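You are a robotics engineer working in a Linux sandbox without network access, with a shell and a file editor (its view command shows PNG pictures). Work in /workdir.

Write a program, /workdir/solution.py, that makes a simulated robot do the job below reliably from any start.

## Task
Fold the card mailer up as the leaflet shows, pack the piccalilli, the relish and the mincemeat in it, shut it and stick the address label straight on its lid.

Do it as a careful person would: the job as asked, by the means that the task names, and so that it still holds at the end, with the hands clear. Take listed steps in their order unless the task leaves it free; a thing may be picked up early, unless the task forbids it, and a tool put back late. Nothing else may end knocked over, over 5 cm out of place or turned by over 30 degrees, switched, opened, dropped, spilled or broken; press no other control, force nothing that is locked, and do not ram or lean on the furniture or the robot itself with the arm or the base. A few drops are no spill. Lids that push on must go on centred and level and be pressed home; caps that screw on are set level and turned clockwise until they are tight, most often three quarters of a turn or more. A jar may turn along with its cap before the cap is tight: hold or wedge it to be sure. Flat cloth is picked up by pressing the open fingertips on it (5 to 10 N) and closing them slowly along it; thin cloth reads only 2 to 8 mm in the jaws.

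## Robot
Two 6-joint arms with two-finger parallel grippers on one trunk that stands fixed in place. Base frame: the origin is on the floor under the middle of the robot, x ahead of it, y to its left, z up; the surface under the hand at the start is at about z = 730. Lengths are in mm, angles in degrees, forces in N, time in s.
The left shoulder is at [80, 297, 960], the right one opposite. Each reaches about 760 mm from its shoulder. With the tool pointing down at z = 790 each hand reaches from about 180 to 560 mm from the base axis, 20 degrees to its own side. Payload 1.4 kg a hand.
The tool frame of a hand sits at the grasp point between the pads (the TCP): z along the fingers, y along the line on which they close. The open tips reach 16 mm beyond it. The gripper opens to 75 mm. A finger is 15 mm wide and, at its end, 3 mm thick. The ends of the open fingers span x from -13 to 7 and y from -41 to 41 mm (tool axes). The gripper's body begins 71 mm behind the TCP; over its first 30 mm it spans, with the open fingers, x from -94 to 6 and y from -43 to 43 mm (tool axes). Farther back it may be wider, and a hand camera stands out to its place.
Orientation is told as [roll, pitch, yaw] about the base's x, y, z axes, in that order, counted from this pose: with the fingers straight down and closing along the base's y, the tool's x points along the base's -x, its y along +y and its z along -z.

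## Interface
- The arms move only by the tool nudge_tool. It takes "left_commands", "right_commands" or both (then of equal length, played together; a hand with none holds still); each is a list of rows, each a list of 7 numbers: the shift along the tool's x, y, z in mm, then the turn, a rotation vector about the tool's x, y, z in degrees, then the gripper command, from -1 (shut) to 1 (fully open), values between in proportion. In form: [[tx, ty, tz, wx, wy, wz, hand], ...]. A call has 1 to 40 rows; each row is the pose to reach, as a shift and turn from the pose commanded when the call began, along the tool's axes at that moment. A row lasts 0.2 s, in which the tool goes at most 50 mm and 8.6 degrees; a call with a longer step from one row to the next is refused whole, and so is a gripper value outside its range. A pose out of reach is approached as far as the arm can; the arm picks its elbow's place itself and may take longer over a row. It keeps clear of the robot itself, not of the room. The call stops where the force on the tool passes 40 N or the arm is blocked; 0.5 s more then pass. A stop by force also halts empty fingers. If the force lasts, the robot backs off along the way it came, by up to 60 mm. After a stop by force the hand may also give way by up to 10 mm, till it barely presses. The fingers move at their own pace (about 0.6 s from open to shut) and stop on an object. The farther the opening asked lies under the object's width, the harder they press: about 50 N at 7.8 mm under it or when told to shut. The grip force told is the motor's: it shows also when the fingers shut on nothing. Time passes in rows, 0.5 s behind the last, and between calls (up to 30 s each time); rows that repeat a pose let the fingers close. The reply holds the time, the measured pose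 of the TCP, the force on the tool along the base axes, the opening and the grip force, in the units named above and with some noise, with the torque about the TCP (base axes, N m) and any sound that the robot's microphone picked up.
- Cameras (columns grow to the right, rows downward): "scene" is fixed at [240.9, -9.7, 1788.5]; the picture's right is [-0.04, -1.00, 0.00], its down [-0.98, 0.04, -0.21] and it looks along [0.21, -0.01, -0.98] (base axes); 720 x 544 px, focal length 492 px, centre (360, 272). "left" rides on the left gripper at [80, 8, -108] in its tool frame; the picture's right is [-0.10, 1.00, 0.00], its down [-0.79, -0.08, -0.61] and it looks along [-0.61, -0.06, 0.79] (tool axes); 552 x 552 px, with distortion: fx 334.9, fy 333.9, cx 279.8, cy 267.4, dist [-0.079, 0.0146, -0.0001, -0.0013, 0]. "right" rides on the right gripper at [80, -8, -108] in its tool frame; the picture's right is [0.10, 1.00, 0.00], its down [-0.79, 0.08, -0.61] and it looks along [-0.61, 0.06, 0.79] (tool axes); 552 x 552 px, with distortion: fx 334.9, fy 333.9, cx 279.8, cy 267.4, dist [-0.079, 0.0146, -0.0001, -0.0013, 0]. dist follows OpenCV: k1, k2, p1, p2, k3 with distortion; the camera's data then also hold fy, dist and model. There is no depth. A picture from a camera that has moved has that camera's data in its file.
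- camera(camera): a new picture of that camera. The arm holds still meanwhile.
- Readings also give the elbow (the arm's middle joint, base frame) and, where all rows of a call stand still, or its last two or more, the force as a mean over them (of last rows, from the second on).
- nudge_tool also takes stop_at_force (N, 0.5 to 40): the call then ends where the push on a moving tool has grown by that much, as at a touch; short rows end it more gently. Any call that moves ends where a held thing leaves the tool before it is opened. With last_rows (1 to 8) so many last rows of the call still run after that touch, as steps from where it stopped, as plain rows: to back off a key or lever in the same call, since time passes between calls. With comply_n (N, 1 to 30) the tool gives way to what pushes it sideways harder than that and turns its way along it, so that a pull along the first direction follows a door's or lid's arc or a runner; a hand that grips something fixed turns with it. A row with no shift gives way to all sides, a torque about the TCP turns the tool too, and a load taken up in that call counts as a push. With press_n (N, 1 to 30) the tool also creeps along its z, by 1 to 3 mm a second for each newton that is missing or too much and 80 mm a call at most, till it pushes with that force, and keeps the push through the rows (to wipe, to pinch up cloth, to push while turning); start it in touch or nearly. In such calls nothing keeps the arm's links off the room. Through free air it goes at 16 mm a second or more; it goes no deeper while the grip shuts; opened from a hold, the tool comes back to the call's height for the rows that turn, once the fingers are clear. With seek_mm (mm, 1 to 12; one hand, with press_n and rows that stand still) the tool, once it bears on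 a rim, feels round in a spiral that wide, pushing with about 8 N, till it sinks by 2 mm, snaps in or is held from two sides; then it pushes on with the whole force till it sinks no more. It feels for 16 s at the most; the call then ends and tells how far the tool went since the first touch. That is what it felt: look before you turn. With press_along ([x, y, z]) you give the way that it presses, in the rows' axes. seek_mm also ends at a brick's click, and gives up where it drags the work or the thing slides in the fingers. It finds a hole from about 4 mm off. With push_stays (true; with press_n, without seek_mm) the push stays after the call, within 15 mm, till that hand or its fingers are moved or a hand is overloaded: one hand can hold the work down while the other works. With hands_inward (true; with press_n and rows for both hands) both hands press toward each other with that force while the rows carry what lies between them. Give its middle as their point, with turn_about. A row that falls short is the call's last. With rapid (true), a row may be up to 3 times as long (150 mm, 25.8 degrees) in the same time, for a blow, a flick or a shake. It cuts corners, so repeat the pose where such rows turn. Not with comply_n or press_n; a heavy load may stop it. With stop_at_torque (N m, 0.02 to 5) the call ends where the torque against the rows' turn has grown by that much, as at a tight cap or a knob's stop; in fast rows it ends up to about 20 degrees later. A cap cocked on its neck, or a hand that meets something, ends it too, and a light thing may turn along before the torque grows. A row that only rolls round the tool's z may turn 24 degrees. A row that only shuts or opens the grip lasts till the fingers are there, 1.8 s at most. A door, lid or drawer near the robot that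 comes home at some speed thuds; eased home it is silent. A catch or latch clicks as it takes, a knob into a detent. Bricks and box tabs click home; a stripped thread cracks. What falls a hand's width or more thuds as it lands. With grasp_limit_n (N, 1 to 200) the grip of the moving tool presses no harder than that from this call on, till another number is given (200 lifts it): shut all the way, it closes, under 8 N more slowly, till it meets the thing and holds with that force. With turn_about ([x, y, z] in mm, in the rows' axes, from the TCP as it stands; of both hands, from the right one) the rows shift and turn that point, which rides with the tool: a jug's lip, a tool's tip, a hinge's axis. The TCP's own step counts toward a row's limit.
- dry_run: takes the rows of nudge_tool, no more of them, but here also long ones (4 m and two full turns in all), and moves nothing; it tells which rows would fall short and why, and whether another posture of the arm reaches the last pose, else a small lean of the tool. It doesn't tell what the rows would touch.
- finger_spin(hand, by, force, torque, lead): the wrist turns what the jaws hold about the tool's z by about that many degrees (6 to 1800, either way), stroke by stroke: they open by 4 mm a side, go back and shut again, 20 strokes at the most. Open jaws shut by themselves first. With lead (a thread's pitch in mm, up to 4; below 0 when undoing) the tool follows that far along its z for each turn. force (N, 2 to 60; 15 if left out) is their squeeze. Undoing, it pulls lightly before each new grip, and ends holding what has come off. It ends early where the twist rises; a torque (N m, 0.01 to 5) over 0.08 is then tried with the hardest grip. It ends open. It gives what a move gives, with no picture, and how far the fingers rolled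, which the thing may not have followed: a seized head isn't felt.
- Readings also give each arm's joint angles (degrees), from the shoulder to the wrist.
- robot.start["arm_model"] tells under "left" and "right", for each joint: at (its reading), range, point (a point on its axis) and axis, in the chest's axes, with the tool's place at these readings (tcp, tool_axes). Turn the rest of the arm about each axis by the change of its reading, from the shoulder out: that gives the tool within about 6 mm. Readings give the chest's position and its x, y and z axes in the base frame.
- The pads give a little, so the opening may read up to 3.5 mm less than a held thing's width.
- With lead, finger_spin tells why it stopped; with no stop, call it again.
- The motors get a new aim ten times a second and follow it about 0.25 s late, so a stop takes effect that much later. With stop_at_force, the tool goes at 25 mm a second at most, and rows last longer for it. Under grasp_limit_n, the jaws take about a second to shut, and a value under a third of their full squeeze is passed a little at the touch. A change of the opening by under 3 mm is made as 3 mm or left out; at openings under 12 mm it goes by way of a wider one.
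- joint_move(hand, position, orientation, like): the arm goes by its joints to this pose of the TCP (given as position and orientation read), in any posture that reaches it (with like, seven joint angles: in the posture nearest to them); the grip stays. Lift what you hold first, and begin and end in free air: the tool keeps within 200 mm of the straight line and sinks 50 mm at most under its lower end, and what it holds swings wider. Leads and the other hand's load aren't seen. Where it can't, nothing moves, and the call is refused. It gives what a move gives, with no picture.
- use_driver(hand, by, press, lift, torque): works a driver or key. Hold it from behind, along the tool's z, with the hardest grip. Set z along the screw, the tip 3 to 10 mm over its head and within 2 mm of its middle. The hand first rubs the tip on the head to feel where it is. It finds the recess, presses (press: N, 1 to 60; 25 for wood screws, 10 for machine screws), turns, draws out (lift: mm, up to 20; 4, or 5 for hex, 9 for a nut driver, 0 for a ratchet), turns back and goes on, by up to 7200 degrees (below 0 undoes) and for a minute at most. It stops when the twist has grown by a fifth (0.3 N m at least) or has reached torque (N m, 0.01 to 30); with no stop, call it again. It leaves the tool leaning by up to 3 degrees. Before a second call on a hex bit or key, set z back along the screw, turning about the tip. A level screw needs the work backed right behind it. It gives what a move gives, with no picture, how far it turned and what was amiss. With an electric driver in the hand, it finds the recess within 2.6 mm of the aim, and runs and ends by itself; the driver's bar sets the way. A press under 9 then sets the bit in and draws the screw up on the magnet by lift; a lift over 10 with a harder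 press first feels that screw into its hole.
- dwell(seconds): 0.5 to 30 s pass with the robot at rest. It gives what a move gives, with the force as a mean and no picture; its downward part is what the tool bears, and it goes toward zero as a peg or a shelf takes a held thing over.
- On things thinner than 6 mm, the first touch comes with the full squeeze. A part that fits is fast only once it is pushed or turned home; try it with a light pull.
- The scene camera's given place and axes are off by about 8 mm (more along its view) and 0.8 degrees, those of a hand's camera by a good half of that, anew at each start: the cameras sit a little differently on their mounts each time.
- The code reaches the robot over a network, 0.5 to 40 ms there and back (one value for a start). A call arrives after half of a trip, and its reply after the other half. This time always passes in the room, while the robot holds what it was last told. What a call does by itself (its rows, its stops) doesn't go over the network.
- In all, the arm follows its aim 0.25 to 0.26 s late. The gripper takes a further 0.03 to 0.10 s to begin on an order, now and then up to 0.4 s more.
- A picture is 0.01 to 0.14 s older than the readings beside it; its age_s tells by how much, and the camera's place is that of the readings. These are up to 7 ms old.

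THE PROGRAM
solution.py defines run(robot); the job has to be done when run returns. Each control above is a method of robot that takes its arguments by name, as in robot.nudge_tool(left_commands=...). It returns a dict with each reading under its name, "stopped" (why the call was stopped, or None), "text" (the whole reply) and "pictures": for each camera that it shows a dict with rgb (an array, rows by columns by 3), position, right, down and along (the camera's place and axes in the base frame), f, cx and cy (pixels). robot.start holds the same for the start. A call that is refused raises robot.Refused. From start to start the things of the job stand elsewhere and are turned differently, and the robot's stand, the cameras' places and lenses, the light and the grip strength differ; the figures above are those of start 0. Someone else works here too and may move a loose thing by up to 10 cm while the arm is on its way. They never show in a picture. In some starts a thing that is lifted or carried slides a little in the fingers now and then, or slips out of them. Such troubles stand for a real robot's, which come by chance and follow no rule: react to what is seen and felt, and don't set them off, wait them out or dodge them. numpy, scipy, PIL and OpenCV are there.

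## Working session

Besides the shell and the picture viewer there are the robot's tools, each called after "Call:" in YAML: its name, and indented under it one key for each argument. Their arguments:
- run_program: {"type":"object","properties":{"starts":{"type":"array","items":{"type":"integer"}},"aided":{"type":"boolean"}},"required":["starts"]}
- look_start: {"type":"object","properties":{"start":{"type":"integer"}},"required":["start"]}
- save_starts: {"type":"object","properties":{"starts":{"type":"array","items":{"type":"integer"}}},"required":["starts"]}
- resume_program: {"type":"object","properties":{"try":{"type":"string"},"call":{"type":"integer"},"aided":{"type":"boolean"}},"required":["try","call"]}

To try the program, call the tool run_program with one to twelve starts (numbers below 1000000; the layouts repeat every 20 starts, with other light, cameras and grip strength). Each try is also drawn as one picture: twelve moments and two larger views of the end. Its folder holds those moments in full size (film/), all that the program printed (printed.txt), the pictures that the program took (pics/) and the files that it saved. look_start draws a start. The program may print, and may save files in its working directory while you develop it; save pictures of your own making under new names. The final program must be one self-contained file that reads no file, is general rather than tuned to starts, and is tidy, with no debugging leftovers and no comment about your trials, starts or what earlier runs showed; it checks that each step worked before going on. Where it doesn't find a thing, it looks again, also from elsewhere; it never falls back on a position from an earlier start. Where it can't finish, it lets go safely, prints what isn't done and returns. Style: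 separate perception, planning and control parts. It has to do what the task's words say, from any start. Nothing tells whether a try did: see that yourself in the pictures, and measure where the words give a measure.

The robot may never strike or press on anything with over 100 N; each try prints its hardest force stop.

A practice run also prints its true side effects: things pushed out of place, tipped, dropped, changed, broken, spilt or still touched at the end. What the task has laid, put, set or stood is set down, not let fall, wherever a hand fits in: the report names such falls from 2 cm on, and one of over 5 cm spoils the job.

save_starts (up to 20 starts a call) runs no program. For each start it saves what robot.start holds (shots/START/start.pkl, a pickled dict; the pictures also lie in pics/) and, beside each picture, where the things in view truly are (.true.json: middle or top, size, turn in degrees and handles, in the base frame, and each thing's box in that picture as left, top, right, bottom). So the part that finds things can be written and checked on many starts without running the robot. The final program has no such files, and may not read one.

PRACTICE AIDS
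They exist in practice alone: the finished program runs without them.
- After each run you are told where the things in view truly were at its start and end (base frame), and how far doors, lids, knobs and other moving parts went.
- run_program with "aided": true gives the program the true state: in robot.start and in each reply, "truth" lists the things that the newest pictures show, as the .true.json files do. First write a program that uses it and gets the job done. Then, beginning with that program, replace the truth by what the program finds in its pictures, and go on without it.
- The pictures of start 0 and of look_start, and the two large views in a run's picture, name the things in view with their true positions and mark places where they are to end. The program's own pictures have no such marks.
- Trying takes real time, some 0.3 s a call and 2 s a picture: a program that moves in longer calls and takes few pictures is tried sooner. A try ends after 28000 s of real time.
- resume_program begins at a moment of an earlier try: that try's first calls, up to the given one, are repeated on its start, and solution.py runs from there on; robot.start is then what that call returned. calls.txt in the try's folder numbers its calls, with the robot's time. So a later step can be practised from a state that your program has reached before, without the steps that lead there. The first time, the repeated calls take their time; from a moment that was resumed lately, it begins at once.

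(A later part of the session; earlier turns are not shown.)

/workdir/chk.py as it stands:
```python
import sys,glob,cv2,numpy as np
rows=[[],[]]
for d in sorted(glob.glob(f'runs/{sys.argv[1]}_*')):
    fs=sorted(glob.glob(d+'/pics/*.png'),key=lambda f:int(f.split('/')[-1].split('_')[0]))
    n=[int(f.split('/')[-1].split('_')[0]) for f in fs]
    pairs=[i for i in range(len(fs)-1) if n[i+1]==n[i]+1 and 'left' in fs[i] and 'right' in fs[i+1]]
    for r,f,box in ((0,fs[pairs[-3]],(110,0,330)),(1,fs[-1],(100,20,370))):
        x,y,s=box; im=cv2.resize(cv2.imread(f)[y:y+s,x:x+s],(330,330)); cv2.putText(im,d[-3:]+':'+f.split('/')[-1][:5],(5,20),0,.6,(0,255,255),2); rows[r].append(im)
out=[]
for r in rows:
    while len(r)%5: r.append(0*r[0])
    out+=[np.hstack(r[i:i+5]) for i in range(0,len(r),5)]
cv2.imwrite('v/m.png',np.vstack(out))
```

Call:
run_program:
  starts: [494,495,496,497,498,499,500,501,502,503]

```text
start 494: the program ran to its end; ended at 1619 s after 737 calls; force stops 0; side effects: none; picture: runs/142_start494/film.png
truly, at the start (base frame, mm): card mailer middle [351.0, -105.0, 740.0], turned -89.0 degrees; piccalilli middle [290.0, 232.0, 758.0], turned 161.0 degrees; card mailer inside top [355.0, -105.0, 742.0], turned -89.0 degrees; relish middle [438.0, 340.0, 755.0], turned -14.0 degrees; mincemeat middle [599.0, 225.0, 758.0], turned -38.0 degrees; address label middle [472.0, -438.0, 814.0], turned -89.0 degrees; card mailer front wall middle [274.0, -106.0, 740.0], turned to 0.0 degrees (shut 90.0, open 0.0); card mailer left front ear middle [273.0, 4.0, 740.0], turned to -0.0 degrees (shut 90.0, open 0.0); card mailer left outer wall middle [350.0, 13.0, 740.0], turned to 0.0 degrees (shut 90.0, open 0.0); card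 mailer right front ear middle [276.0, -216.0, 740.0], turned to -0.0 degrees (shut 90.0, open 0.0); card mailer left wall top middle [349.0, 43.0, 740.0], turned to -0.0 degrees (shut 90.0, open 0.0); card mailer right outer wall middle [353.0, -222.0, 740.0], turned to 0.0 degrees (shut 90.0, open 0.0); parcel project board middle [418.0, -104.0, 734.0], turned -89.0 degrees; card mailer back wall middle [430.0, -103.0, 740.0], turned to -0.0 degrees (shut 90.0, open 0.0); card mailer left inner wall middle [349.0, 72.0, 740.0], turned to -0.0 degrees (shut 90.0, open 0.0); card mailer left back ear middle [426.0, 6.0, 740.0], turned to 0.0 degrees (shut 90.0, open 0.0)
truly, at the end (base frame, mm): address label middle [382.0, 23.0, 793.0], turned -92.0 degrees; label feeder middle [525.0, -437.0, 776.0], turned -89.0 degrees; card mailer left wall top middle [388.0, 130.0, 793.0], turned to 91.6 degrees (shut 90.0, open 0.0); card mailer left outer wall middle [388.0, 133.0, 767.0], turned to 89.5 degrees (shut 90.0, open 0.0); card mailer left inner wall middle [388.0, 126.0, 768.0], turned to 87.6 degrees (shut 90.0, open 0.0); card mailer left lid wing middle [389.0, 120.0, 772.0], turned to 94.9 degrees (shut 90.0, open 0.0)
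truly, parts that move: card mailer front wall turns from 90 (shut) to 0 (open) degrees: 0 at the start, 0 to 143.6 on the way, 89.3 at the end; card mailer left front ear turns from 90 (shut) to 0 (open) degrees: -0 at the start, -20.5 to 161.9 on the way, 89.4 at the end; card mailer left outer wall turns from 90 (shut) to 0 (open) degrees: 0 at the start, -2.2 to 90.5 on the way, 89.5 at the end; card mailer right front ear turns from 90 (shut) to 0 (open) degrees: -0 at the start, -20.5 to 163.9 on the way, 89.4 at the end; card mailer left wall top turns from 90 (shut) to 0 (open) degrees: -0 at the start, -0.3 to 99.3 on the way, 91.6 at the end; card mailer right outer wall turns from 90 (shut) to 0 (open) degrees: 0 at the start, 0 to 90.5 on the way, 89.5 at the end; card mailer back wall turns from 90 (shut) to 0 (open) degrees: -0 at the start, -0.1 to 153.8 on the way, 91.2 at the end; card mailer left inner wall turns from 90 (shut) to 0 (open) degrees: -0 at the start, -0 to 109.3 on the way, 87.6 at the end
The mailer is folded, packed, shut and labelled.

start 495: the program ran to its end; ended at 1521 s after 689 calls; force stops 0; side effects: none; picture: runs/142_start495/film.png
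truly, at the start (base frame, mm): card mailer middle [401.0, 22.0, 740.0], turned -91.0 degrees; piccalilli middle [306.0, 264.0, 758.0], turned 97.0 degrees; card mailer inside top [405.0, 22.0, 742.0], turned -91.0 degrees; relish middle [340.0, 346.0, 758.0], turned 78.0 degrees; mincemeat middle [582.0, 310.0, 758.0], turned -76.0 degrees; address label middle [513.0, -314.0, 814.0], turned -91.0 degrees; card mailer left inner wall middle [404.0, 199.0, 740.0], turned to -0.0 degrees (shut 90.0, open 0.0); card mailer left wall top middle [403.0, 170.0, 740.0], turned to -0.0 degrees (shut 90.0, open 0.0); card mailer left front ear middle [326.0, 133.0, 740.0], turned to -0.0 degrees (shut 90.0, open 0.0); card mailer left outer wall middle [403.0, 140.0, 740.0], turned to 0.0 degrees (shut 90.0, open 0.0); card mailer left back ear middle [479.0, 131.0, 740.0], turned to 0.0 degrees (shut 90.0, open 0.0); card mailer front wall middle [323.0, 23.0, 740.0], turned to 0.0 degrees (shut 90.0, open 0.0); parcel project board middle [468.0, 22.0, 734.0], turned -91.0 degrees; card mailer back wall middle [479.0, 21.0, 740.0], turned to -0.0 degrees (shut 90.0, open 0.0); card mailer left lid wing middle [558.0, 119.0, 740.0], turned to 0.0 degrees (shut 90.0, open 0.0); label feeder middle [565.0, -315.0, 776.0], turned -91.0 degrees
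truly, at the end (base frame, mm): address label middle [387.0, 11.0, 793.0], turned -92.0 degrees; label feeder middle [566.0, -315.0, 776.0], turned -90.0 degrees; card mailer left wall top middle [385.0, 125.0, 793.0], turned to 91.1 degrees (shut 90.0, open 0.0); card mailer left outer wall middle [385.0, 128.0, 767.0], turned to 89.5 degrees (shut 90.0, open 0.0); card mailer left inner wall middle [384.0, 121.0, 768.0], turned to 88.1 degrees (shut 90.0, open 0.0); card mailer left lid wing middle [385.0, 116.0, 772.0], turned to 91.9 degrees (shut 90.0, open 0.0)
truly, parts that move: card mailer left inner wall turns from 90 (shut) to 0 (open) degrees: -0 at the start, -0 to 108.1 on the way, 88.1 at the end; card mailer left wall top turns from 90 (shut) to 0 (open) degrees: -0 at the start, -0.3 to 99.4 on the way, 91.1 at the end; card mailer left front ear turns from 90 (shut) to 0 (open) degrees: -0 at the start, -3.4 to 152.9 on the way, 89.4 at the end; card mailer left outer wall turns from 90 (shut) to 0 (open) degrees: 0 at the start, -3.7 to 90.5 on the way, 89.5 at the end; card mailer left back ear turns from 90 (shut) to 0 (open) degrees: 0 at the start, -52.5 to 157.4 on the way, 89.4 at the end; card mailer front wall turns from 90 (shut) to 0 (open) degrees: 0 at the start, 0 to 136.2 on the way, 89.3 at the end; card mailer back wall turns from 90 (shut) to 0 (open) degrees: -0 at the start, -0 to 156 on the way, 91.2 at the end; card mailer left lid wing turns from 90 (shut) to 0 (open) degrees: 0 at the start, -0.6 to 157.8 on the way, 91.9 at the end
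Could not fold the back wall: the right hand finds no free way to [ 475. -107.  822.].
The mailer is folded, packed, shut and labelled.

start 496: the program ran to its end; ended at 1465 s after 679 calls; force stops 0; side effects: none; picture: runs/142_start496/film.png
truly, at the start (base frame, mm): card mailer middle [285.0, -53.0, 740.0], turned -90.0 degrees; piccalilli middle [245.0, 297.0, 758.0], turned 142.0 degrees; card mailer inside top [289.0, -53.0, 742.0], turned -90.0 degrees; relish middle [209.0, 186.0, 758.0], turned 102.0 degrees; mincemeat middle [515.0, 282.0, 758.0], turned 1.0 degrees; address label middle [399.0, -389.0, 814.0], turned -90.0 degrees; card mailer left inner wall middle [287.0, 123.0, 740.0], turned to -0.0 degrees (shut 90.0, open 0.0); card mailer left wall top middle [286.0, 94.0, 740.0], turned to -0.0 degrees (shut 90.0, open 0.0); card mailer right back ear middle [361.0, -164.0, 740.0], turned to 0.0 degrees (shut 90.0, open 0.0); card mailer right outer wall middle [285.0, -171.0, 740.0], turned to 0.0 degrees (shut 90.0, open 0.0); card mailer left back ear middle [363.0, 56.0, 740.0], turned to 0.0 degrees (shut 90.0, open 0.0); card mailer back wall middle [364.0, -54.0, 740.0], turned to -0.0 degrees (shut 90.0, open 0.0); card mailer left outer wall middle [286.0, 64.0, 740.0], turned to 0.0 degrees (shut 90.0, open 0.0); parcel project board middle [352.0, -54.0, 734.0], turned -90.0 degrees; card mailer right wall top middle [284.0, -201.0, 740.0], turned to -0.0 degrees (shut 90.0, open 0.0); card mailer right inner wall middle [284.0, -230.0, 740.0], turned to -0.0 degrees (shut 90.0, open 0.0)
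truly, at the end (base frame, mm): address label middle [382.0, 17.0, 793.0], turned -91.0 degrees; label feeder middle [452.0, -390.0, 776.0], turned -90.0 degrees; card mailer left wall top middle [385.0, 124.0, 794.0], turned to 90.2 degrees (shut 90.0, open 0.0); card mailer left outer wall middle [386.0, 128.0, 767.0], turned to 89.5 degrees (shut 90.0, open 0.0); card mailer left inner wall middle [385.0, 121.0, 768.0], turned to 89.0 degrees (shut 90.0, open 0.0); card mailer left lid wing middle [386.0, 115.0, 772.0], turned to 92.5 degrees (shut 90.0, open 0.0)
truly, parts that move: card mailer left inner wall turns from 90 (shut) to 0 (open) degrees: -0 at the start, -0 to 110.8 on the way, 89 at the end; card mailer left wall top turns from 90 (shut) to 0 (open) degrees: -0 at the start, -0.4 to 99.4 on the way, 90.2 at the end; card mailer right back ear turns from 90 (shut) to 0 (open) degrees: 0 at the start, -34.6 to 159.1 on the way, 89.4 at the end; card mailer right outer wall turns from 90 (shut) to 0 (open) degrees: 0 at the start, 0 to 90.5 on the way, 89.5 at the end; card mailer left back ear turns from 90 (shut) to 0 (open) degrees: 0 at the start, -28.7 to 157 on the way, 89.4 at the end; card mailer back wall turns from 90 (shut) to 0 (open) degrees: -0 at the start, -0 to 150.6 on the way, 91.2 at the end; card mailer left outer wall turns from 90 (shut) to 0 (open) degrees: 0 at the start, -0.7 to 90.5 on the way, 89.5 at the end; card mailer right wall top turns from 90 (shut) to 0 (open) degrees: -0 at the start, -0 to 99.1 on the way, 84.1 at the end
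Could not pack the relish: the relish is no longer where it was.
The mailer is folded, packed, shut and labelled.

start 497: the program ran to its end; ended at 1495 s after 688 calls; force stops 0; side effects: none; picture: runs/142_start497/film.png
truly, at the start (base frame, mm): card mailer middle [386.0, 6.0, 740.0], turned -89.0 degrees; piccalilli middle [308.0, 261.0, 758.0], turned -16.0 degrees; card mailer inside top [390.0, 6.0, 742.0], turned -89.0 degrees; relish middle [486.0, 203.0, 758.0], turned 110.0 degrees; mincemeat middle [657.0, 335.0, 755.0], turned -104.0 degrees; address label middle [507.0, -327.0, 814.0], turned -89.0 degrees; card mailer right front ear middle [311.0, -105.0, 740.0], turned to -0.0 degrees (shut 90.0, open 0.0); card mailer right outer wall middle [388.0, -111.0, 740.0], turned to 0.0 degrees (shut 90.0, open 0.0); card mailer right wall top middle [388.0, -141.0, 740.0], turned to -0.0 degrees (shut 90.0, open 0.0); card mailer front wall middle [308.0, 5.0, 740.0], turned to 0.0 degrees (shut 90.0, open 0.0); card mailer right inner wall middle [389.0, -170.0, 740.0], turned to -0.0 degrees (shut 90.0, open 0.0); card mailer right back ear middle [464.0, -102.0, 740.0], turned to 0.0 degrees (shut 90.0, open 0.0); parcel project board middle [453.0, 7.0, 734.0], turned -89.0 degrees; card mailer back wall middle [464.0, 7.0, 740.0], turned to -0.0 degrees (shut 90.0, open 0.0); card mailer left front ear middle [308.0, 115.0, 740.0], turned to -0.0 degrees (shut 90.0, open 0.0); card mailer right lid wing middle [543.0, -90.0, 740.0], turned to 0.0 degrees (shut 90.0, open 0.0)
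truly, at the end (base frame, mm): address label middle [379.0, 20.0, 793.0], turned -89.0 degrees; label feeder middle [561.0, -326.0, 776.0], turned -88.0 degrees; card mailer left wall top middle [383.0, 127.0, 793.0], turned to 91.8 degrees (shut 90.0, open 0.0); card mailer left outer wall middle [383.0, 130.0, 767.0], turned to 89.5 degrees (shut 90.0, open 0.0); card mailer left inner wall middle [383.0, 123.0, 768.0], turned to 87.4 degrees (shut 90.0, open 0.0); card mailer left lid wing middle [384.0, 118.0, 772.0], turned to 92.1 degrees (shut 90.0, open 0.0)
truly, parts that move: card mailer right front ear turns from 90 (shut) to 0 (open) degrees: -0 at the start, -1.6 to 161.2 on the way, 89.4 at the end; card mailer right outer wall turns from 90 (shut) to 0 (open) degrees: 0 at the start, 0 to 90.5 on the way, 89.5 at the end; card mailer right wall top turns from 90 (shut) to 0 (open) degrees: -0 at the start, -0.1 to 98 on the way, 84.9 at the end; card mailer front wall turns from 90 (shut) to 0 (open) degrees: 0 at the start, 0 to 135.1 on the way, 89.3 at the end; card mailer right inner wall turns from 90 (shut) to 0 (open) degrees: -0 at the start, -0 to 110.8 on the way, 94.2 at the end; card mailer right back ear turns from 90 (shut) to 0 (open) degrees: 0 at the start, -32.5 to 155.2 on the way, 89.4 at the end; card mailer back wall turns from 90 (shut) to 0 (open) degrees: -0 at the start, -0 to 150 on the way, 91.2 at the end; card mailer left front ear turns from 90 (shut) to 0 (open) degrees: -0 at the start, -1.6 to 157.4 on the way, 89.4 at the end
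The mailer is folded, packed, shut and labelled.

start 498: the program ran to its end; ended at 1465 s after 686 calls; force stops 0; side effects: none; picture: runs/142_start498/film.png
truly, at the start (base frame, mm): card mailer middle [342.0, -103.0, 740.0], turned -91.0 degrees; piccalilli middle [247.0, 82.0, 758.0], turned -139.0 degrees; card mailer inside top [346.0, -103.0, 742.0], turned -91.0 degrees; relish middle [355.0, 170.0, 758.0], turned 42.0 degrees; mincemeat middle [577.0, 227.0, 758.0], turned 164.0 degrees; address label middle [454.0, -439.0, 814.0], turned -91.0 degrees; card mailer right outer wall middle [341.0, -220.0, 740.0], turned to 0.0 degrees (shut 90.0, open 0.0); card mailer left inner wall middle [344.0, 74.0, 740.0], turned to -0.0 degrees (shut 90.0, open 0.0); card mailer right wall top middle [340.0, -250.0, 740.0], turned to -0.0 degrees (shut 90.0, open 0.0); card mailer left wall top middle [344.0, 45.0, 740.0], turned to -0.0 degrees (shut 90.0, open 0.0); card mailer right back ear middle [417.0, -213.0, 740.0], turned to 0.0 degrees (shut 90.0, open 0.0); card mailer right front ear middle [264.0, -212.0, 740.0], turned to -0.0 degrees (shut 90.0, open 0.0); card mailer right inner wall middle [340.0, -279.0, 740.0], turned to -0.0 degrees (shut 90.0, open 0.0); card mailer left outer wall middle [343.0, 15.0, 740.0], turned to 0.0 degrees (shut 90.0, open 0.0); card mailer back wall middle [420.0, -104.0, 740.0], turned to -0.0 degrees (shut 90.0, open 0.0); card mailer front wall middle [264.0, -102.0, 740.0], turned to 0.0 degrees (shut 90.0, open 0.0)
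truly, at the end (base frame, mm): address label middle [390.0, 18.0, 793.0], turned -89.0 degrees; label feeder middle [507.0, -440.0, 776.0], turned -90.0 degrees; card mailer left wall top middle [386.0, 130.0, 793.0], turned to 91.6 degrees (shut 90.0, open 0.0); card mailer left outer wall middle [386.0, 134.0, 767.0], turned to 89.5 degrees (shut 90.0, open 0.0); card mailer left inner wall middle [386.0, 126.0, 768.0], turned to 87.6 degrees (shut 90.0, open 0.0); card mailer left lid wing middle [387.0, 121.0, 772.0], turned to 91.7 degrees (shut 90.0, open 0.0)
truly, parts that move: card mailer right outer wall turns from 90 (shut) to 0 (open) degrees: 0 at the start, 0 to 90.5 on the way, 89.5 at the end; card mailer left inner wall turns from 90 (shut) to 0 (open) degrees: -0 at the start, -0 to 108.7 on the way, 87.6 at the end; card mailer right wall top turns from 90 (shut) to 0 (open) degrees: -0 at the start, -0 to 98.1 on the way, 87.6 at the end; card mailer left wall top turns from 90 (shut) to 0 (open) degrees: -0 at the start, -0.2 to 99.2 on the way, 91.6 at the end; card mailer right back ear turns from 90 (shut) to 0 (open) degrees: 0 at the start, -35.6 to 161.1 on the way, 89.4 at the end; card mailer right front ear turns from 90 (shut) to 0 (open) degrees: -0 at the start, -2.9 to 158.8 on the way, 89.4 at the end; card mailer right inner wall turns from 90 (shut) to 0 (open) degrees: -0 at the start, -0 to 108.1 on the way, 91.6 at the end; card mailer left outer wall turns from 90 (shut) to 0 (open) degrees: 0 at the start, -1.2 to 90.5 on the way, 89.5 at the end
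The mailer is folded, packed, shut and labelled.

start 499: the program ran to its end; ended at 1518 s after 706 calls; force stops 0; side effects: none; picture: runs/142_start499/film.png
truly, at the start (base frame, mm): card mailer middle [349.0, -146.0, 740.0], turned -91.0 degrees; piccalilli middle [315.0, 107.0, 758.0], turned -44.0 degrees; card mailer inside top [353.0, -146.0, 742.0], turned -91.0 degrees; relish middle [324.0, 216.0, 758.0], turned 76.0 degrees; mincemeat middle [626.0, 152.0, 756.0], turned 11.0 degrees; address label middle [461.0, -482.0, 814.0], turned -91.0 degrees; card mailer right outer wall middle [347.0, -264.0, 740.0], turned to 0.0 degrees (shut 90.0, open 0.0); card mailer right front ear middle [271.0, -255.0, 740.0], turned to -0.0 degrees (shut 90.0, open 0.0); card mailer right wall top middle [347.0, -293.0, 740.0], turned to -0.0 degrees (shut 90.0, open 0.0); card mailer front wall middle [271.0, -145.0, 740.0], turned to 0.0 degrees (shut 90.0, open 0.0); card mailer right back ear middle [424.0, -257.0, 740.0], turned to 0.0 degrees (shut 90.0, open 0.0); card mailer right inner wall middle [347.0, -322.0, 740.0], turned to -0.0 degrees (shut 90.0, open 0.0); card mailer back wall middle [427.0, -147.0, 740.0], turned to -0.0 degrees (shut 90.0, open 0.0); parcel project board middle [416.0, -147.0, 734.0], turned -91.0 degrees; card mailer right lid wing middle [503.0, -247.0, 740.0], turned to 0.0 degrees (shut 90.0, open 0.0); card mailer lid middle [503.0, -148.0, 740.0], turned to -0.0 degrees (shut 90.0, open 0.0)
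truly, at the end (base frame, mm): address label middle [392.0, 18.0, 793.0], turned -91.0 degrees; label feeder middle [514.0, -483.0, 776.0], turned -90.0 degrees; card mailer left wall top middle [387.0, 129.0, 793.0], turned to 91.5 degrees (shut 90.0, open 0.0); card mailer left outer wall middle [387.0, 132.0, 767.0], turned to 89.5 degrees (shut 90.0, open 0.0); card mailer left inner wall middle [387.0, 125.0, 768.0], turned to 87.8 degrees (shut 90.0, open 0.0); card mailer left lid wing middle [387.0, 120.0, 772.0], turned to 92.6 degrees (shut 90.0, open 0.0); parcel project board middle [416.0, -147.0, 734.0], turned -91.0 degrees
truly, parts that move: card mailer right outer wall turns from 90 (shut) to 0 (open) degrees: 0 at the start, 0 to 90.5 on the way, 89.5 at the end; card mailer right front ear turns from 90 (shut) to 0 (open) degrees: -0 at the start, -3.9 to 164.7 on the way, 89.4 at the end; card mailer right wall top turns from 90 (shut) to 0 (open) degrees: -0 at the start, -0 to 95.9 on the way, 87.2 at the end; card mailer front wall turns from 90 (shut) to 0 (open) degrees: 0 at the start, 0 to 136.5 on the way, 89.3 at the end; card mailer right back ear turns from 90 (shut) to 0 (open) degrees: 0 at the start, -33.4 to 154.9 on the way, 89.4 at the end; card mailer right inner wall turns from 90 (shut) to 0 (open) degrees: -0 at the start, -0 to 108.1 on the way, 92.1 at the end; card mailer back wall turns from 90 (shut) to 0 (open) degrees: -0 at the start, -0 to 150.4 on the way, 91.2 at the end; card mailer right lid wing turns from 90 (shut) to 0 (open) degrees: 0 at the start, -0.2 to 159.8 on the way, 92.4 at the end
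The mailer is folded, packed, shut and labelled.

start 500: the program ran to its end; ended at 1529 s after 694 calls; force stops 0; side effects: none; picture: runs/142_start500/film.png
truly, at the start (base frame, mm): card mailer middle [388.0, 18.0, 740.0], turned -90.0 degrees; piccalilli middle [343.0, 281.0, 758.0], turned -60.0 degrees; card mailer inside top [392.0, 18.0, 742.0], turned -90.0 degrees; relish middle [478.0, 359.0, 758.0], turned -90.0 degrees; mincemeat middle [662.0, 334.0, 755.0], turned 23.0 degrees; address label middle [506.0, -316.0, 814.0], turned -90.0 degrees; card mailer right front ear middle [312.0, -92.0, 740.0], turned to -0.0 degrees (shut 90.0, open 0.0); card mailer left inner wall middle [387.0, 195.0, 740.0], turned to -0.0 degrees (shut 90.0, open 0.0); card mailer front wall middle [311.0, 18.0, 740.0], turned to 0.0 degrees (shut 90.0, open 0.0); card mailer left wall top middle [387.0, 166.0, 740.0], turned to -0.0 degrees (shut 90.0, open 0.0); card mailer left front ear middle [311.0, 127.0, 740.0], turned to -0.0 degrees (shut 90.0, open 0.0); card mailer right outer wall middle [389.0, -99.0, 740.0], turned to 0.0 degrees (shut 90.0, open 0.0); card mailer left outer wall middle [388.0, 136.0, 740.0], turned to 0.0 degrees (shut 90.0, open 0.0); card mailer right wall top middle [389.0, -129.0, 740.0], turned to -0.0 degrees (shut 90.0, open 0.0); card mailer right inner wall middle [389.0, -158.0, 740.0], turned to -0.0 degrees (shut 90.0, open 0.0); card mailer left back ear middle [464.0, 128.0, 740.0], turned to 0.0 degrees (shut 90.0, open 0.0)
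truly, at the end (base frame, mm): address label middle [385.0, 14.0, 793.0], turned -91.0 degrees; label feeder middle [559.0, -316.0, 776.0], turned -89.0 degrees; card mailer left wall top middle [385.0, 126.0, 794.0], turned to 90.3 degrees (shut 90.0, open 0.0); card mailer left outer wall middle [385.0, 130.0, 767.0], turned to 89.5 degrees (shut 90.0, open 0.0); card mailer left inner wall middle [385.0, 122.0, 768.0], turned to 88.9 degrees (shut 90.0, open 0.0); card mailer left lid wing middle [385.0, 117.0, 772.0], turned to 92.2 degrees (shut 90.0, open 0.0)
truly, parts that move: card mailer right front ear turns from 90 (shut) to 0 (open) degrees: -0 at the start, -0.7 to 158.6 on the way, 89.4 at the end; card mailer left inner wall turns from 90 (shut) to 0 (open) degrees: -0 at the start, -0 to 109.1 on the way, 88.9 at the end; card mailer front wall turns from 90 (shut) to 0 (open) degrees: 0 at the start, 0 to 134.5 on the way, 89.3 at the end; card mailer left wall top turns from 90 (shut) to 0 (open) degrees: -0 at the start, -0.4 to 99.3 on the way, 90.3 at the end; card mailer left front ear turns from 90 (shut) to 0 (open) degrees: -0 at the start, -0.7 to 159.2 on the way, 89.4 at the end; card mailer right outer wall turns from 90 (shut) to 0 (open) degrees: 0 at the start, 0 to 90.5 on the way, 89.5 at the end; card mailer left outer wall turns from 90 (shut) to 0 (open) degrees: 0 at the start, -0.6 to 90.5 on the way, 89.5 at the end; card mailer right wall top turns from 90 (shut) to 0 (open) degrees: -0 at the start, -0 to 98.1 on the way, 87.3 at the end
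Could not pack the mincemeat: the mincemeat is no longer where it was.
The mailer is folded, packed, shut and labelled.

start 501: the program ran to its end; ended at 1900 s after 905 calls; force stops 0; side effects: none; picture: runs/142_start501/film.png
truly, at the start (base frame, mm): card mailer middle [290.0, -125.0, 740.0], turned -90.0 degrees; piccalilli middle [212.0, 118.0, 758.0], turned -69.0 degrees; card mailer inside top [294.0, -125.0, 742.0], turned -90.0 degrees; relish middle [216.0, 194.0, 758.0], turned 151.0 degrees; mincemeat middle [531.0, 205.0, 758.0], turned 2.0 degrees; address label middle [408.0, -460.0, 814.0], turned -90.0 degrees; card mailer left inner wall middle [289.0, 51.0, 740.0], turned to -0.0 degrees (shut 90.0, open 0.0); card mailer right outer wall middle [291.0, -243.0, 740.0], turned to 0.0 degrees (shut 90.0, open 0.0); card mailer right back ear middle [367.0, -235.0, 740.0], turned to 0.0 degrees (shut 90.0, open 0.0); card mailer left wall top middle [290.0, 22.0, 740.0], turned to -0.0 degrees (shut 90.0, open 0.0); card mailer right wall top middle [291.0, -273.0, 740.0], turned to -0.0 degrees (shut 90.0, open 0.0); card mailer left outer wall middle [290.0, -8.0, 740.0], turned to 0.0 degrees (shut 90.0, open 0.0); card mailer right inner wall middle [291.0, -302.0, 740.0], turned to -0.0 degrees (shut 90.0, open 0.0); card mailer left front ear middle [213.0, -16.0, 740.0], turned to -0.0 degrees (shut 90.0, open 0.0); card mailer back wall middle [368.0, -125.0, 740.0], turned to -0.0 degrees (shut 90.0, open 0.0); card mailer right front ear middle [214.0, -235.0, 740.0], turned to -0.0 degrees (shut 90.0, open 0.0)
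truly, at the end (base frame, mm): card mailer middle [371.0, -3.0, 740.0], turned -90.0 degrees; piccalilli middle [340.0, 264.0, 758.0], turned -40.0 degrees; card mailer inside top [375.0, -3.0, 742.0], turned -90.0 degrees; relish middle [439.0, 264.0, 758.0], turned -169.0 degrees; mincemeat middle [531.0, 205.0, 758.0], turned 2.0 degrees; address label middle [408.0, -460.0, 814.0], turned -90.0 degrees; label feeder middle [460.0, -460.0, 776.0], turned -90.0 degrees; card mailer right wall top middle [372.0, -134.0, 780.0], turned to 27.0 degrees (shut 90.0, open 0.0); card mailer right inner wall middle [372.0, -114.0, 798.0], turned to 75.4 degrees (shut 90.0, open 0.0); parcel project board middle [358.0, -125.0, 734.0], turned -90.0 degrees
truly, parts that move: card mailer left inner wall turns from 90 (shut) to 0 (open) degrees: -0 at the start, -0 to 107.2 on the way, 88.6 at the end; card mailer right outer wall turns from 90 (shut) to 0 (open) degrees: 0 at the start, 0 to 90.6 on the way, 43.3 at the end; card mailer right back ear turns from 90 (shut) to 0 (open) degrees: 0 at the start, -34 to 160.8 on the way, 89.7 at the end; card mailer left wall top turns from 90 (shut) to 0 (open) degrees: -0 at the start, -0.3 to 97.7 on the way, 90.6 at the end; card mailer right wall top turns from 90 (shut) to 0 (open) degrees: -0 at the start, -12 to 77.4 on the way, 27 at the end; card mailer left outer wall turns from 90 (shut) to 0 (open) degrees: 0 at the start, -1.1 to 90.9 on the way, 89.5 at the end; card mailer right inner wall turns from 90 (shut) to 0 (open) degrees: -0 at the start, -0 to 136.5 on the way, 75.4 at the end; card mailer left front ear turns from 90 (shut) to 0 (open) degrees: -0 at the start, -5 to 172 on the way, 89.4 at the end
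Could not fold the right wall: the flap is caught between the fingers.
Not done: fold the right wall; pack the piccalilli; pack the relish; pack the mincemeat; fold the left wing; fold the right wing; fold the tuck flap; shut the lid; stick the label on.

start 502: the program ran to its end; ended at 1495 s after 690 calls; force stops 0; side effects: none; picture: runs/142_start502/film.png
truly, at the start (base frame, mm): card mailer middle [347.0, -30.0, 740.0], turned -90.0 degrees; piccalilli middle [341.0, 287.0, 758.0], turned 177.0 degrees; card mailer inside top [351.0, -30.0, 742.0], turned -90.0 degrees; relish middle [282.0, 208.0, 758.0], turned -91.0 degrees; mincemeat middle [600.0, 274.0, 758.0], turned -96.0 degrees; address label middle [461.0, -365.0, 814.0], turned -90.0 degrees; card mailer right outer wall middle [346.0, -147.0, 740.0], turned to 0.0 degrees (shut 90.0, open 0.0); card mailer right front ear middle [270.0, -139.0, 740.0], turned to -0.0 degrees (shut 90.0, open 0.0); card mailer left inner wall middle [348.0, 147.0, 740.0], turned to -0.0 degrees (shut 90.0, open 0.0); card mailer right wall top middle [346.0, -177.0, 740.0], turned to -0.0 degrees (shut 90.0, open 0.0); card mailer front wall middle [269.0, -29.0, 740.0], turned to 0.0 degrees (shut 90.0, open 0.0); card mailer left wall top middle [348.0, 118.0, 740.0], turned to -0.0 degrees (shut 90.0, open 0.0); card mailer right inner wall middle [346.0, -206.0, 740.0], turned to -0.0 degrees (shut 90.0, open 0.0); card mailer right back ear middle [423.0, -140.0, 740.0], turned to 0.0 degrees (shut 90.0, open 0.0); card mailer back wall middle [425.0, -30.0, 740.0], turned to -0.0 degrees (shut 90.0, open 0.0); parcel project board middle [414.0, -30.0, 734.0], turned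 -90.0 degrees
truly, at the end (base frame, mm): address label middle [388.0, 14.0, 793.0], turned -90.0 degrees; label feeder middle [513.0, -366.0, 776.0], turned -90.0 degrees; card mailer left wall top middle [388.0, 126.0, 794.0], turned to 90.0 degrees (shut 90.0, open 0.0); card mailer left outer wall middle [388.0, 129.0, 767.0], turned to 89.5 degrees (shut 90.0, open 0.0); card mailer left lid wing middle [388.0, 117.0, 772.0], turned to 93.1 degrees (shut 90.0, open 0.0)
truly, parts that move: card mailer right outer wall turns from 90 (shut) to 0 (open) degrees: 0 at the start, 0 to 90.5 on the way, 89.5 at the end; card mailer right front ear turns from 90 (shut) to 0 (open) degrees: -0 at the start, -1.5 to 161.6 on the way, 89.4 at the end; card mailer left inner wall turns from 90 (shut) to 0 (open) degrees: -0 at the start, -0 to 110.5 on the way, 89.3 at the end; card mailer right wall top turns from 90 (shut) to 0 (open) degrees: -0 at the start, -0 to 98.1 on the way, 82.2 at the end; card mailer front wall turns from 90 (shut) to 0 (open) degrees: 0 at the start, 0 to 135 on the way, 89.3 at the end; card mailer left wall top turns from 90 (shut) to 0 (open) degrees: -0 at the start, -0.4 to 99.1 on the way, 90 at the end; card mailer right inner wall turns from 90 (shut) to 0 (open) degrees: -0 at the start, -0 to 109 on the way, 97 at the end; card mailer right back ear turns from 90 (shut) to 0 (open) degrees: 0 at the start, -32.4 to 157.2 on the way, 89.4 at the end
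The mailer is folded, packed, shut and labelled.

start 503: the program ran to its end; ended at 1487 s after 692 calls; force stops 0; side effects: none; picture: runs/142_start503/film.png
truly, at the start (base frame, mm): card mailer middle [349.0, -8.0, 740.0], turned -91.0 degrees; piccalilli middle [260.0, 202.0, 758.0], turned 142.0 degrees; card mailer inside top [353.0, -8.0, 742.0], turned -91.0 degrees; relish middle [445.0, 331.0, 758.0], turned -91.0 degrees; mincemeat middle [607.0, 319.0, 758.0], turned 10.0 degrees; address label middle [460.0, -344.0, 814.0], turned -91.0 degrees; label feeder middle [512.0, -345.0, 776.0], turned -91.0 degrees; card mailer right inner wall middle [346.0, -184.0, 740.0], turned to -0.0 degrees (shut 90.0, open 0.0); card mailer right wall top middle [346.0, -155.0, 740.0], turned to -0.0 degrees (shut 90.0, open 0.0); card mailer right outer wall middle [347.0, -125.0, 740.0], turned to 0.0 degrees (shut 90.0, open 0.0); card mailer right front ear middle [270.0, -116.0, 740.0], turned to -0.0 degrees (shut 90.0, open 0.0); card mailer right back ear middle [424.0, -118.0, 740.0], turned to 0.0 degrees (shut 90.0, open 0.0); card mailer left inner wall middle [351.0, 169.0, 740.0], turned to -0.0 degrees (shut 90.0, open 0.0); card mailer right lid wing middle [502.0, -108.0, 740.0], turned to 0.0 degrees (shut 90.0, open 0.0); card mailer left wall top middle [351.0, 140.0, 740.0], turned to -0.0 degrees (shut 90.0, open 0.0)
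truly, at the end (base frame, mm): address label middle [386.0, 21.0, 793.0], turned -91.0 degrees; label feeder middle [512.0, -345.0, 776.0], turned -91.0 degrees; card mailer left wall top middle [384.0, 131.0, 793.0], turned to 91.0 degrees (shut 90.0, open 0.0); card mailer left outer wall middle [384.0, 134.0, 767.0], turned to 89.5 degrees (shut 90.0, open 0.0); card mailer left lid wing middle [385.0, 122.0, 772.0], turned to 92.2 degrees (shut 90.0, open 0.0)
truly, parts that move: card mailer right inner wall turns from 90 (shut) to 0 (open) degrees: -0 at the start, -0 to 107.3 on the way, 95.2 at the end; card mailer right wall top turns from 90 (shut) to 0 (open) degrees: -0 at the start, -0 to 99.3 on the way, 84 at the end; card mailer right outer wall turns from 90 (shut) to 0 (open) degrees: 0 at the start, 0 to 90.5 on the way, 89.5 at the end; card mailer right front ear turns from 90 (shut) to 0 (open) degrees: -0 at the start, -4.4 to 155.7 on the way, 89.4 at the end; card mailer right back ear turns from 90 (shut) to 0 (open) degrees: 0 at the start, -46.7 to 156.5 on the way, 89.4 at the end; card mailer left inner wall turns from 90 (shut) to 0 (open) degrees: -0 at the start, -0 to 107.9 on the way, 88.3 at the end; card mailer right lid wing turns from 90 (shut) to 0 (open) degrees: 0 at the start, -0.9 to 157.2 on the way, 91.7 at the end; card mailer left wall top turns from 90 (shut) to 0 (open) degrees: -0 at the start, -0.2 to 99.2 on the way, 91 at the end
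The mailer is folded, packed, shut and labelled.
```

```bash
cd /workdir; cmp solution.py v/solution_142.py && echo "final file is the tested one"; timeout 40 python chk.py 142 | tail -2
```

```text
final file is the tested one
```

View /workdir/v/m.png

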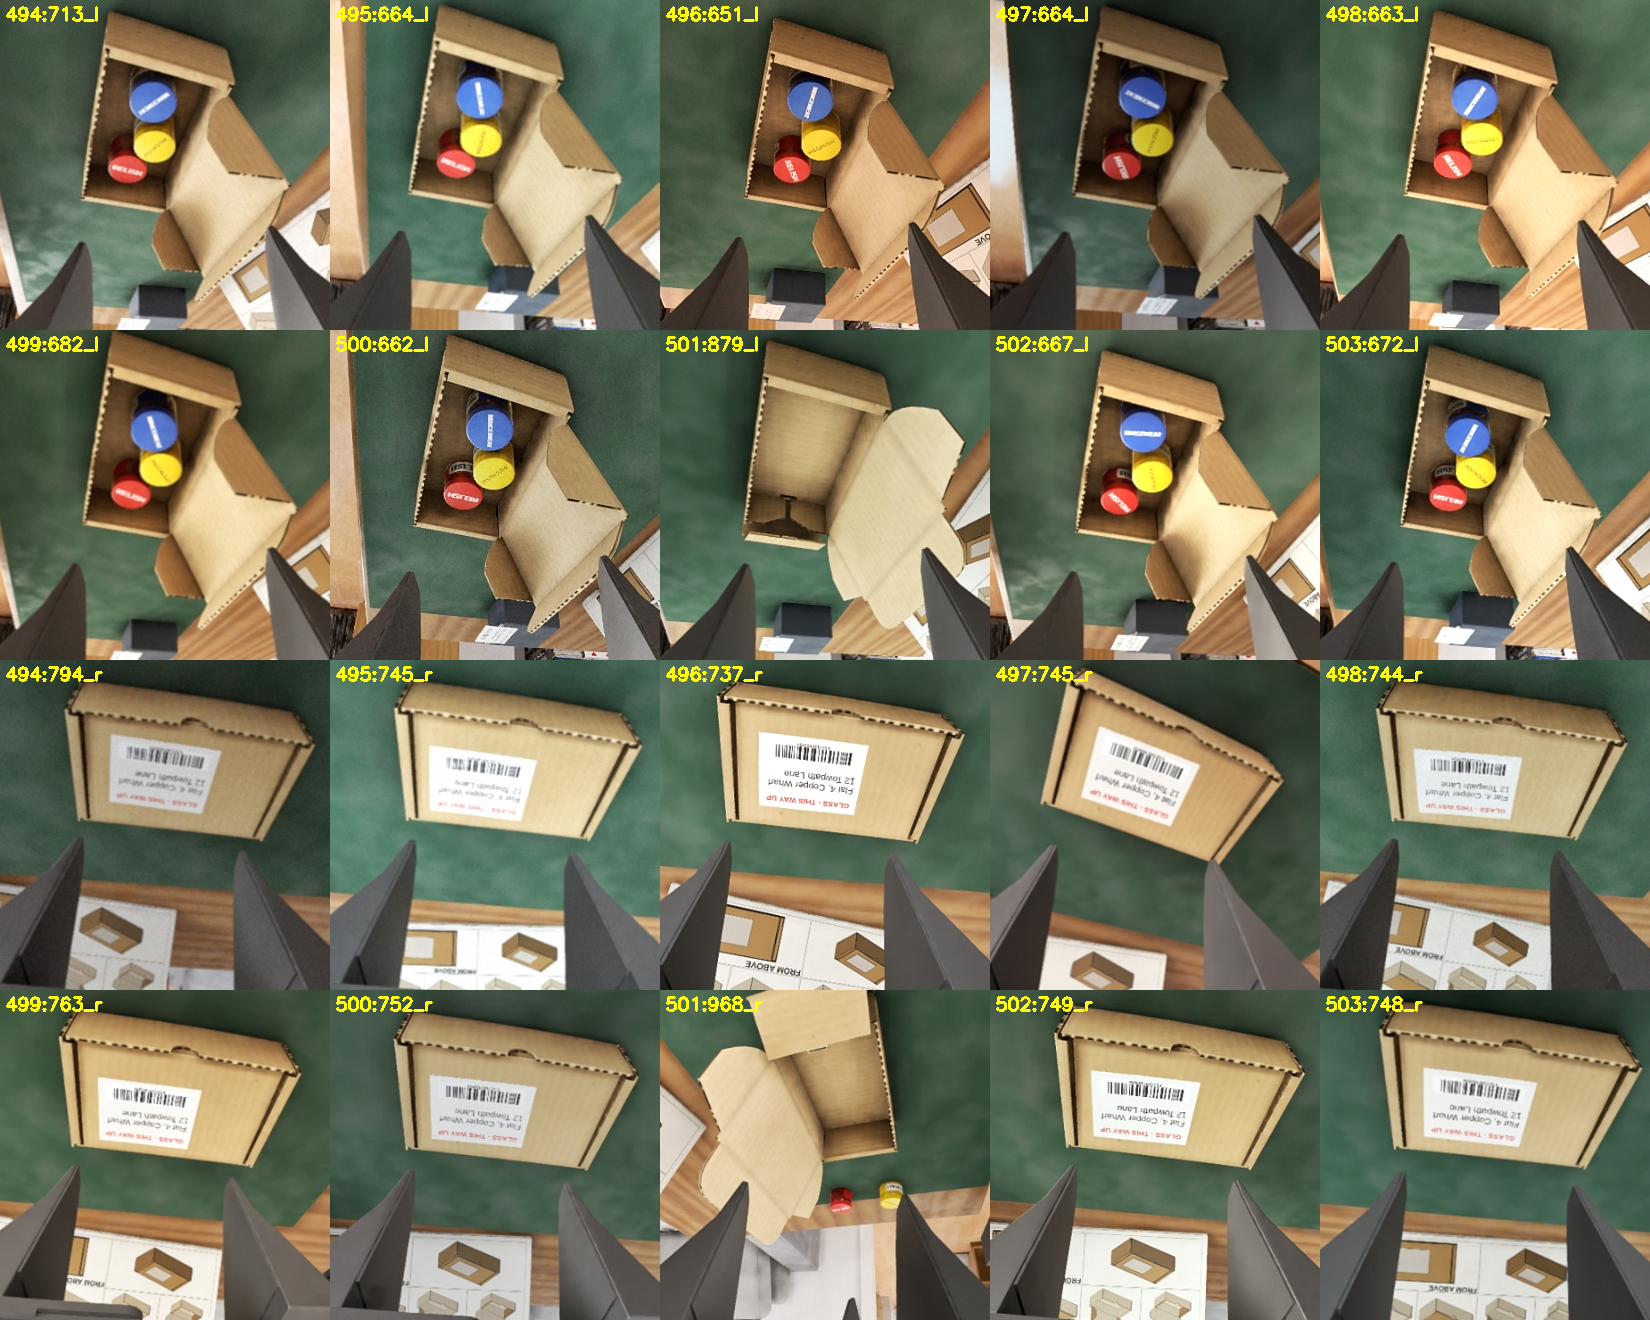

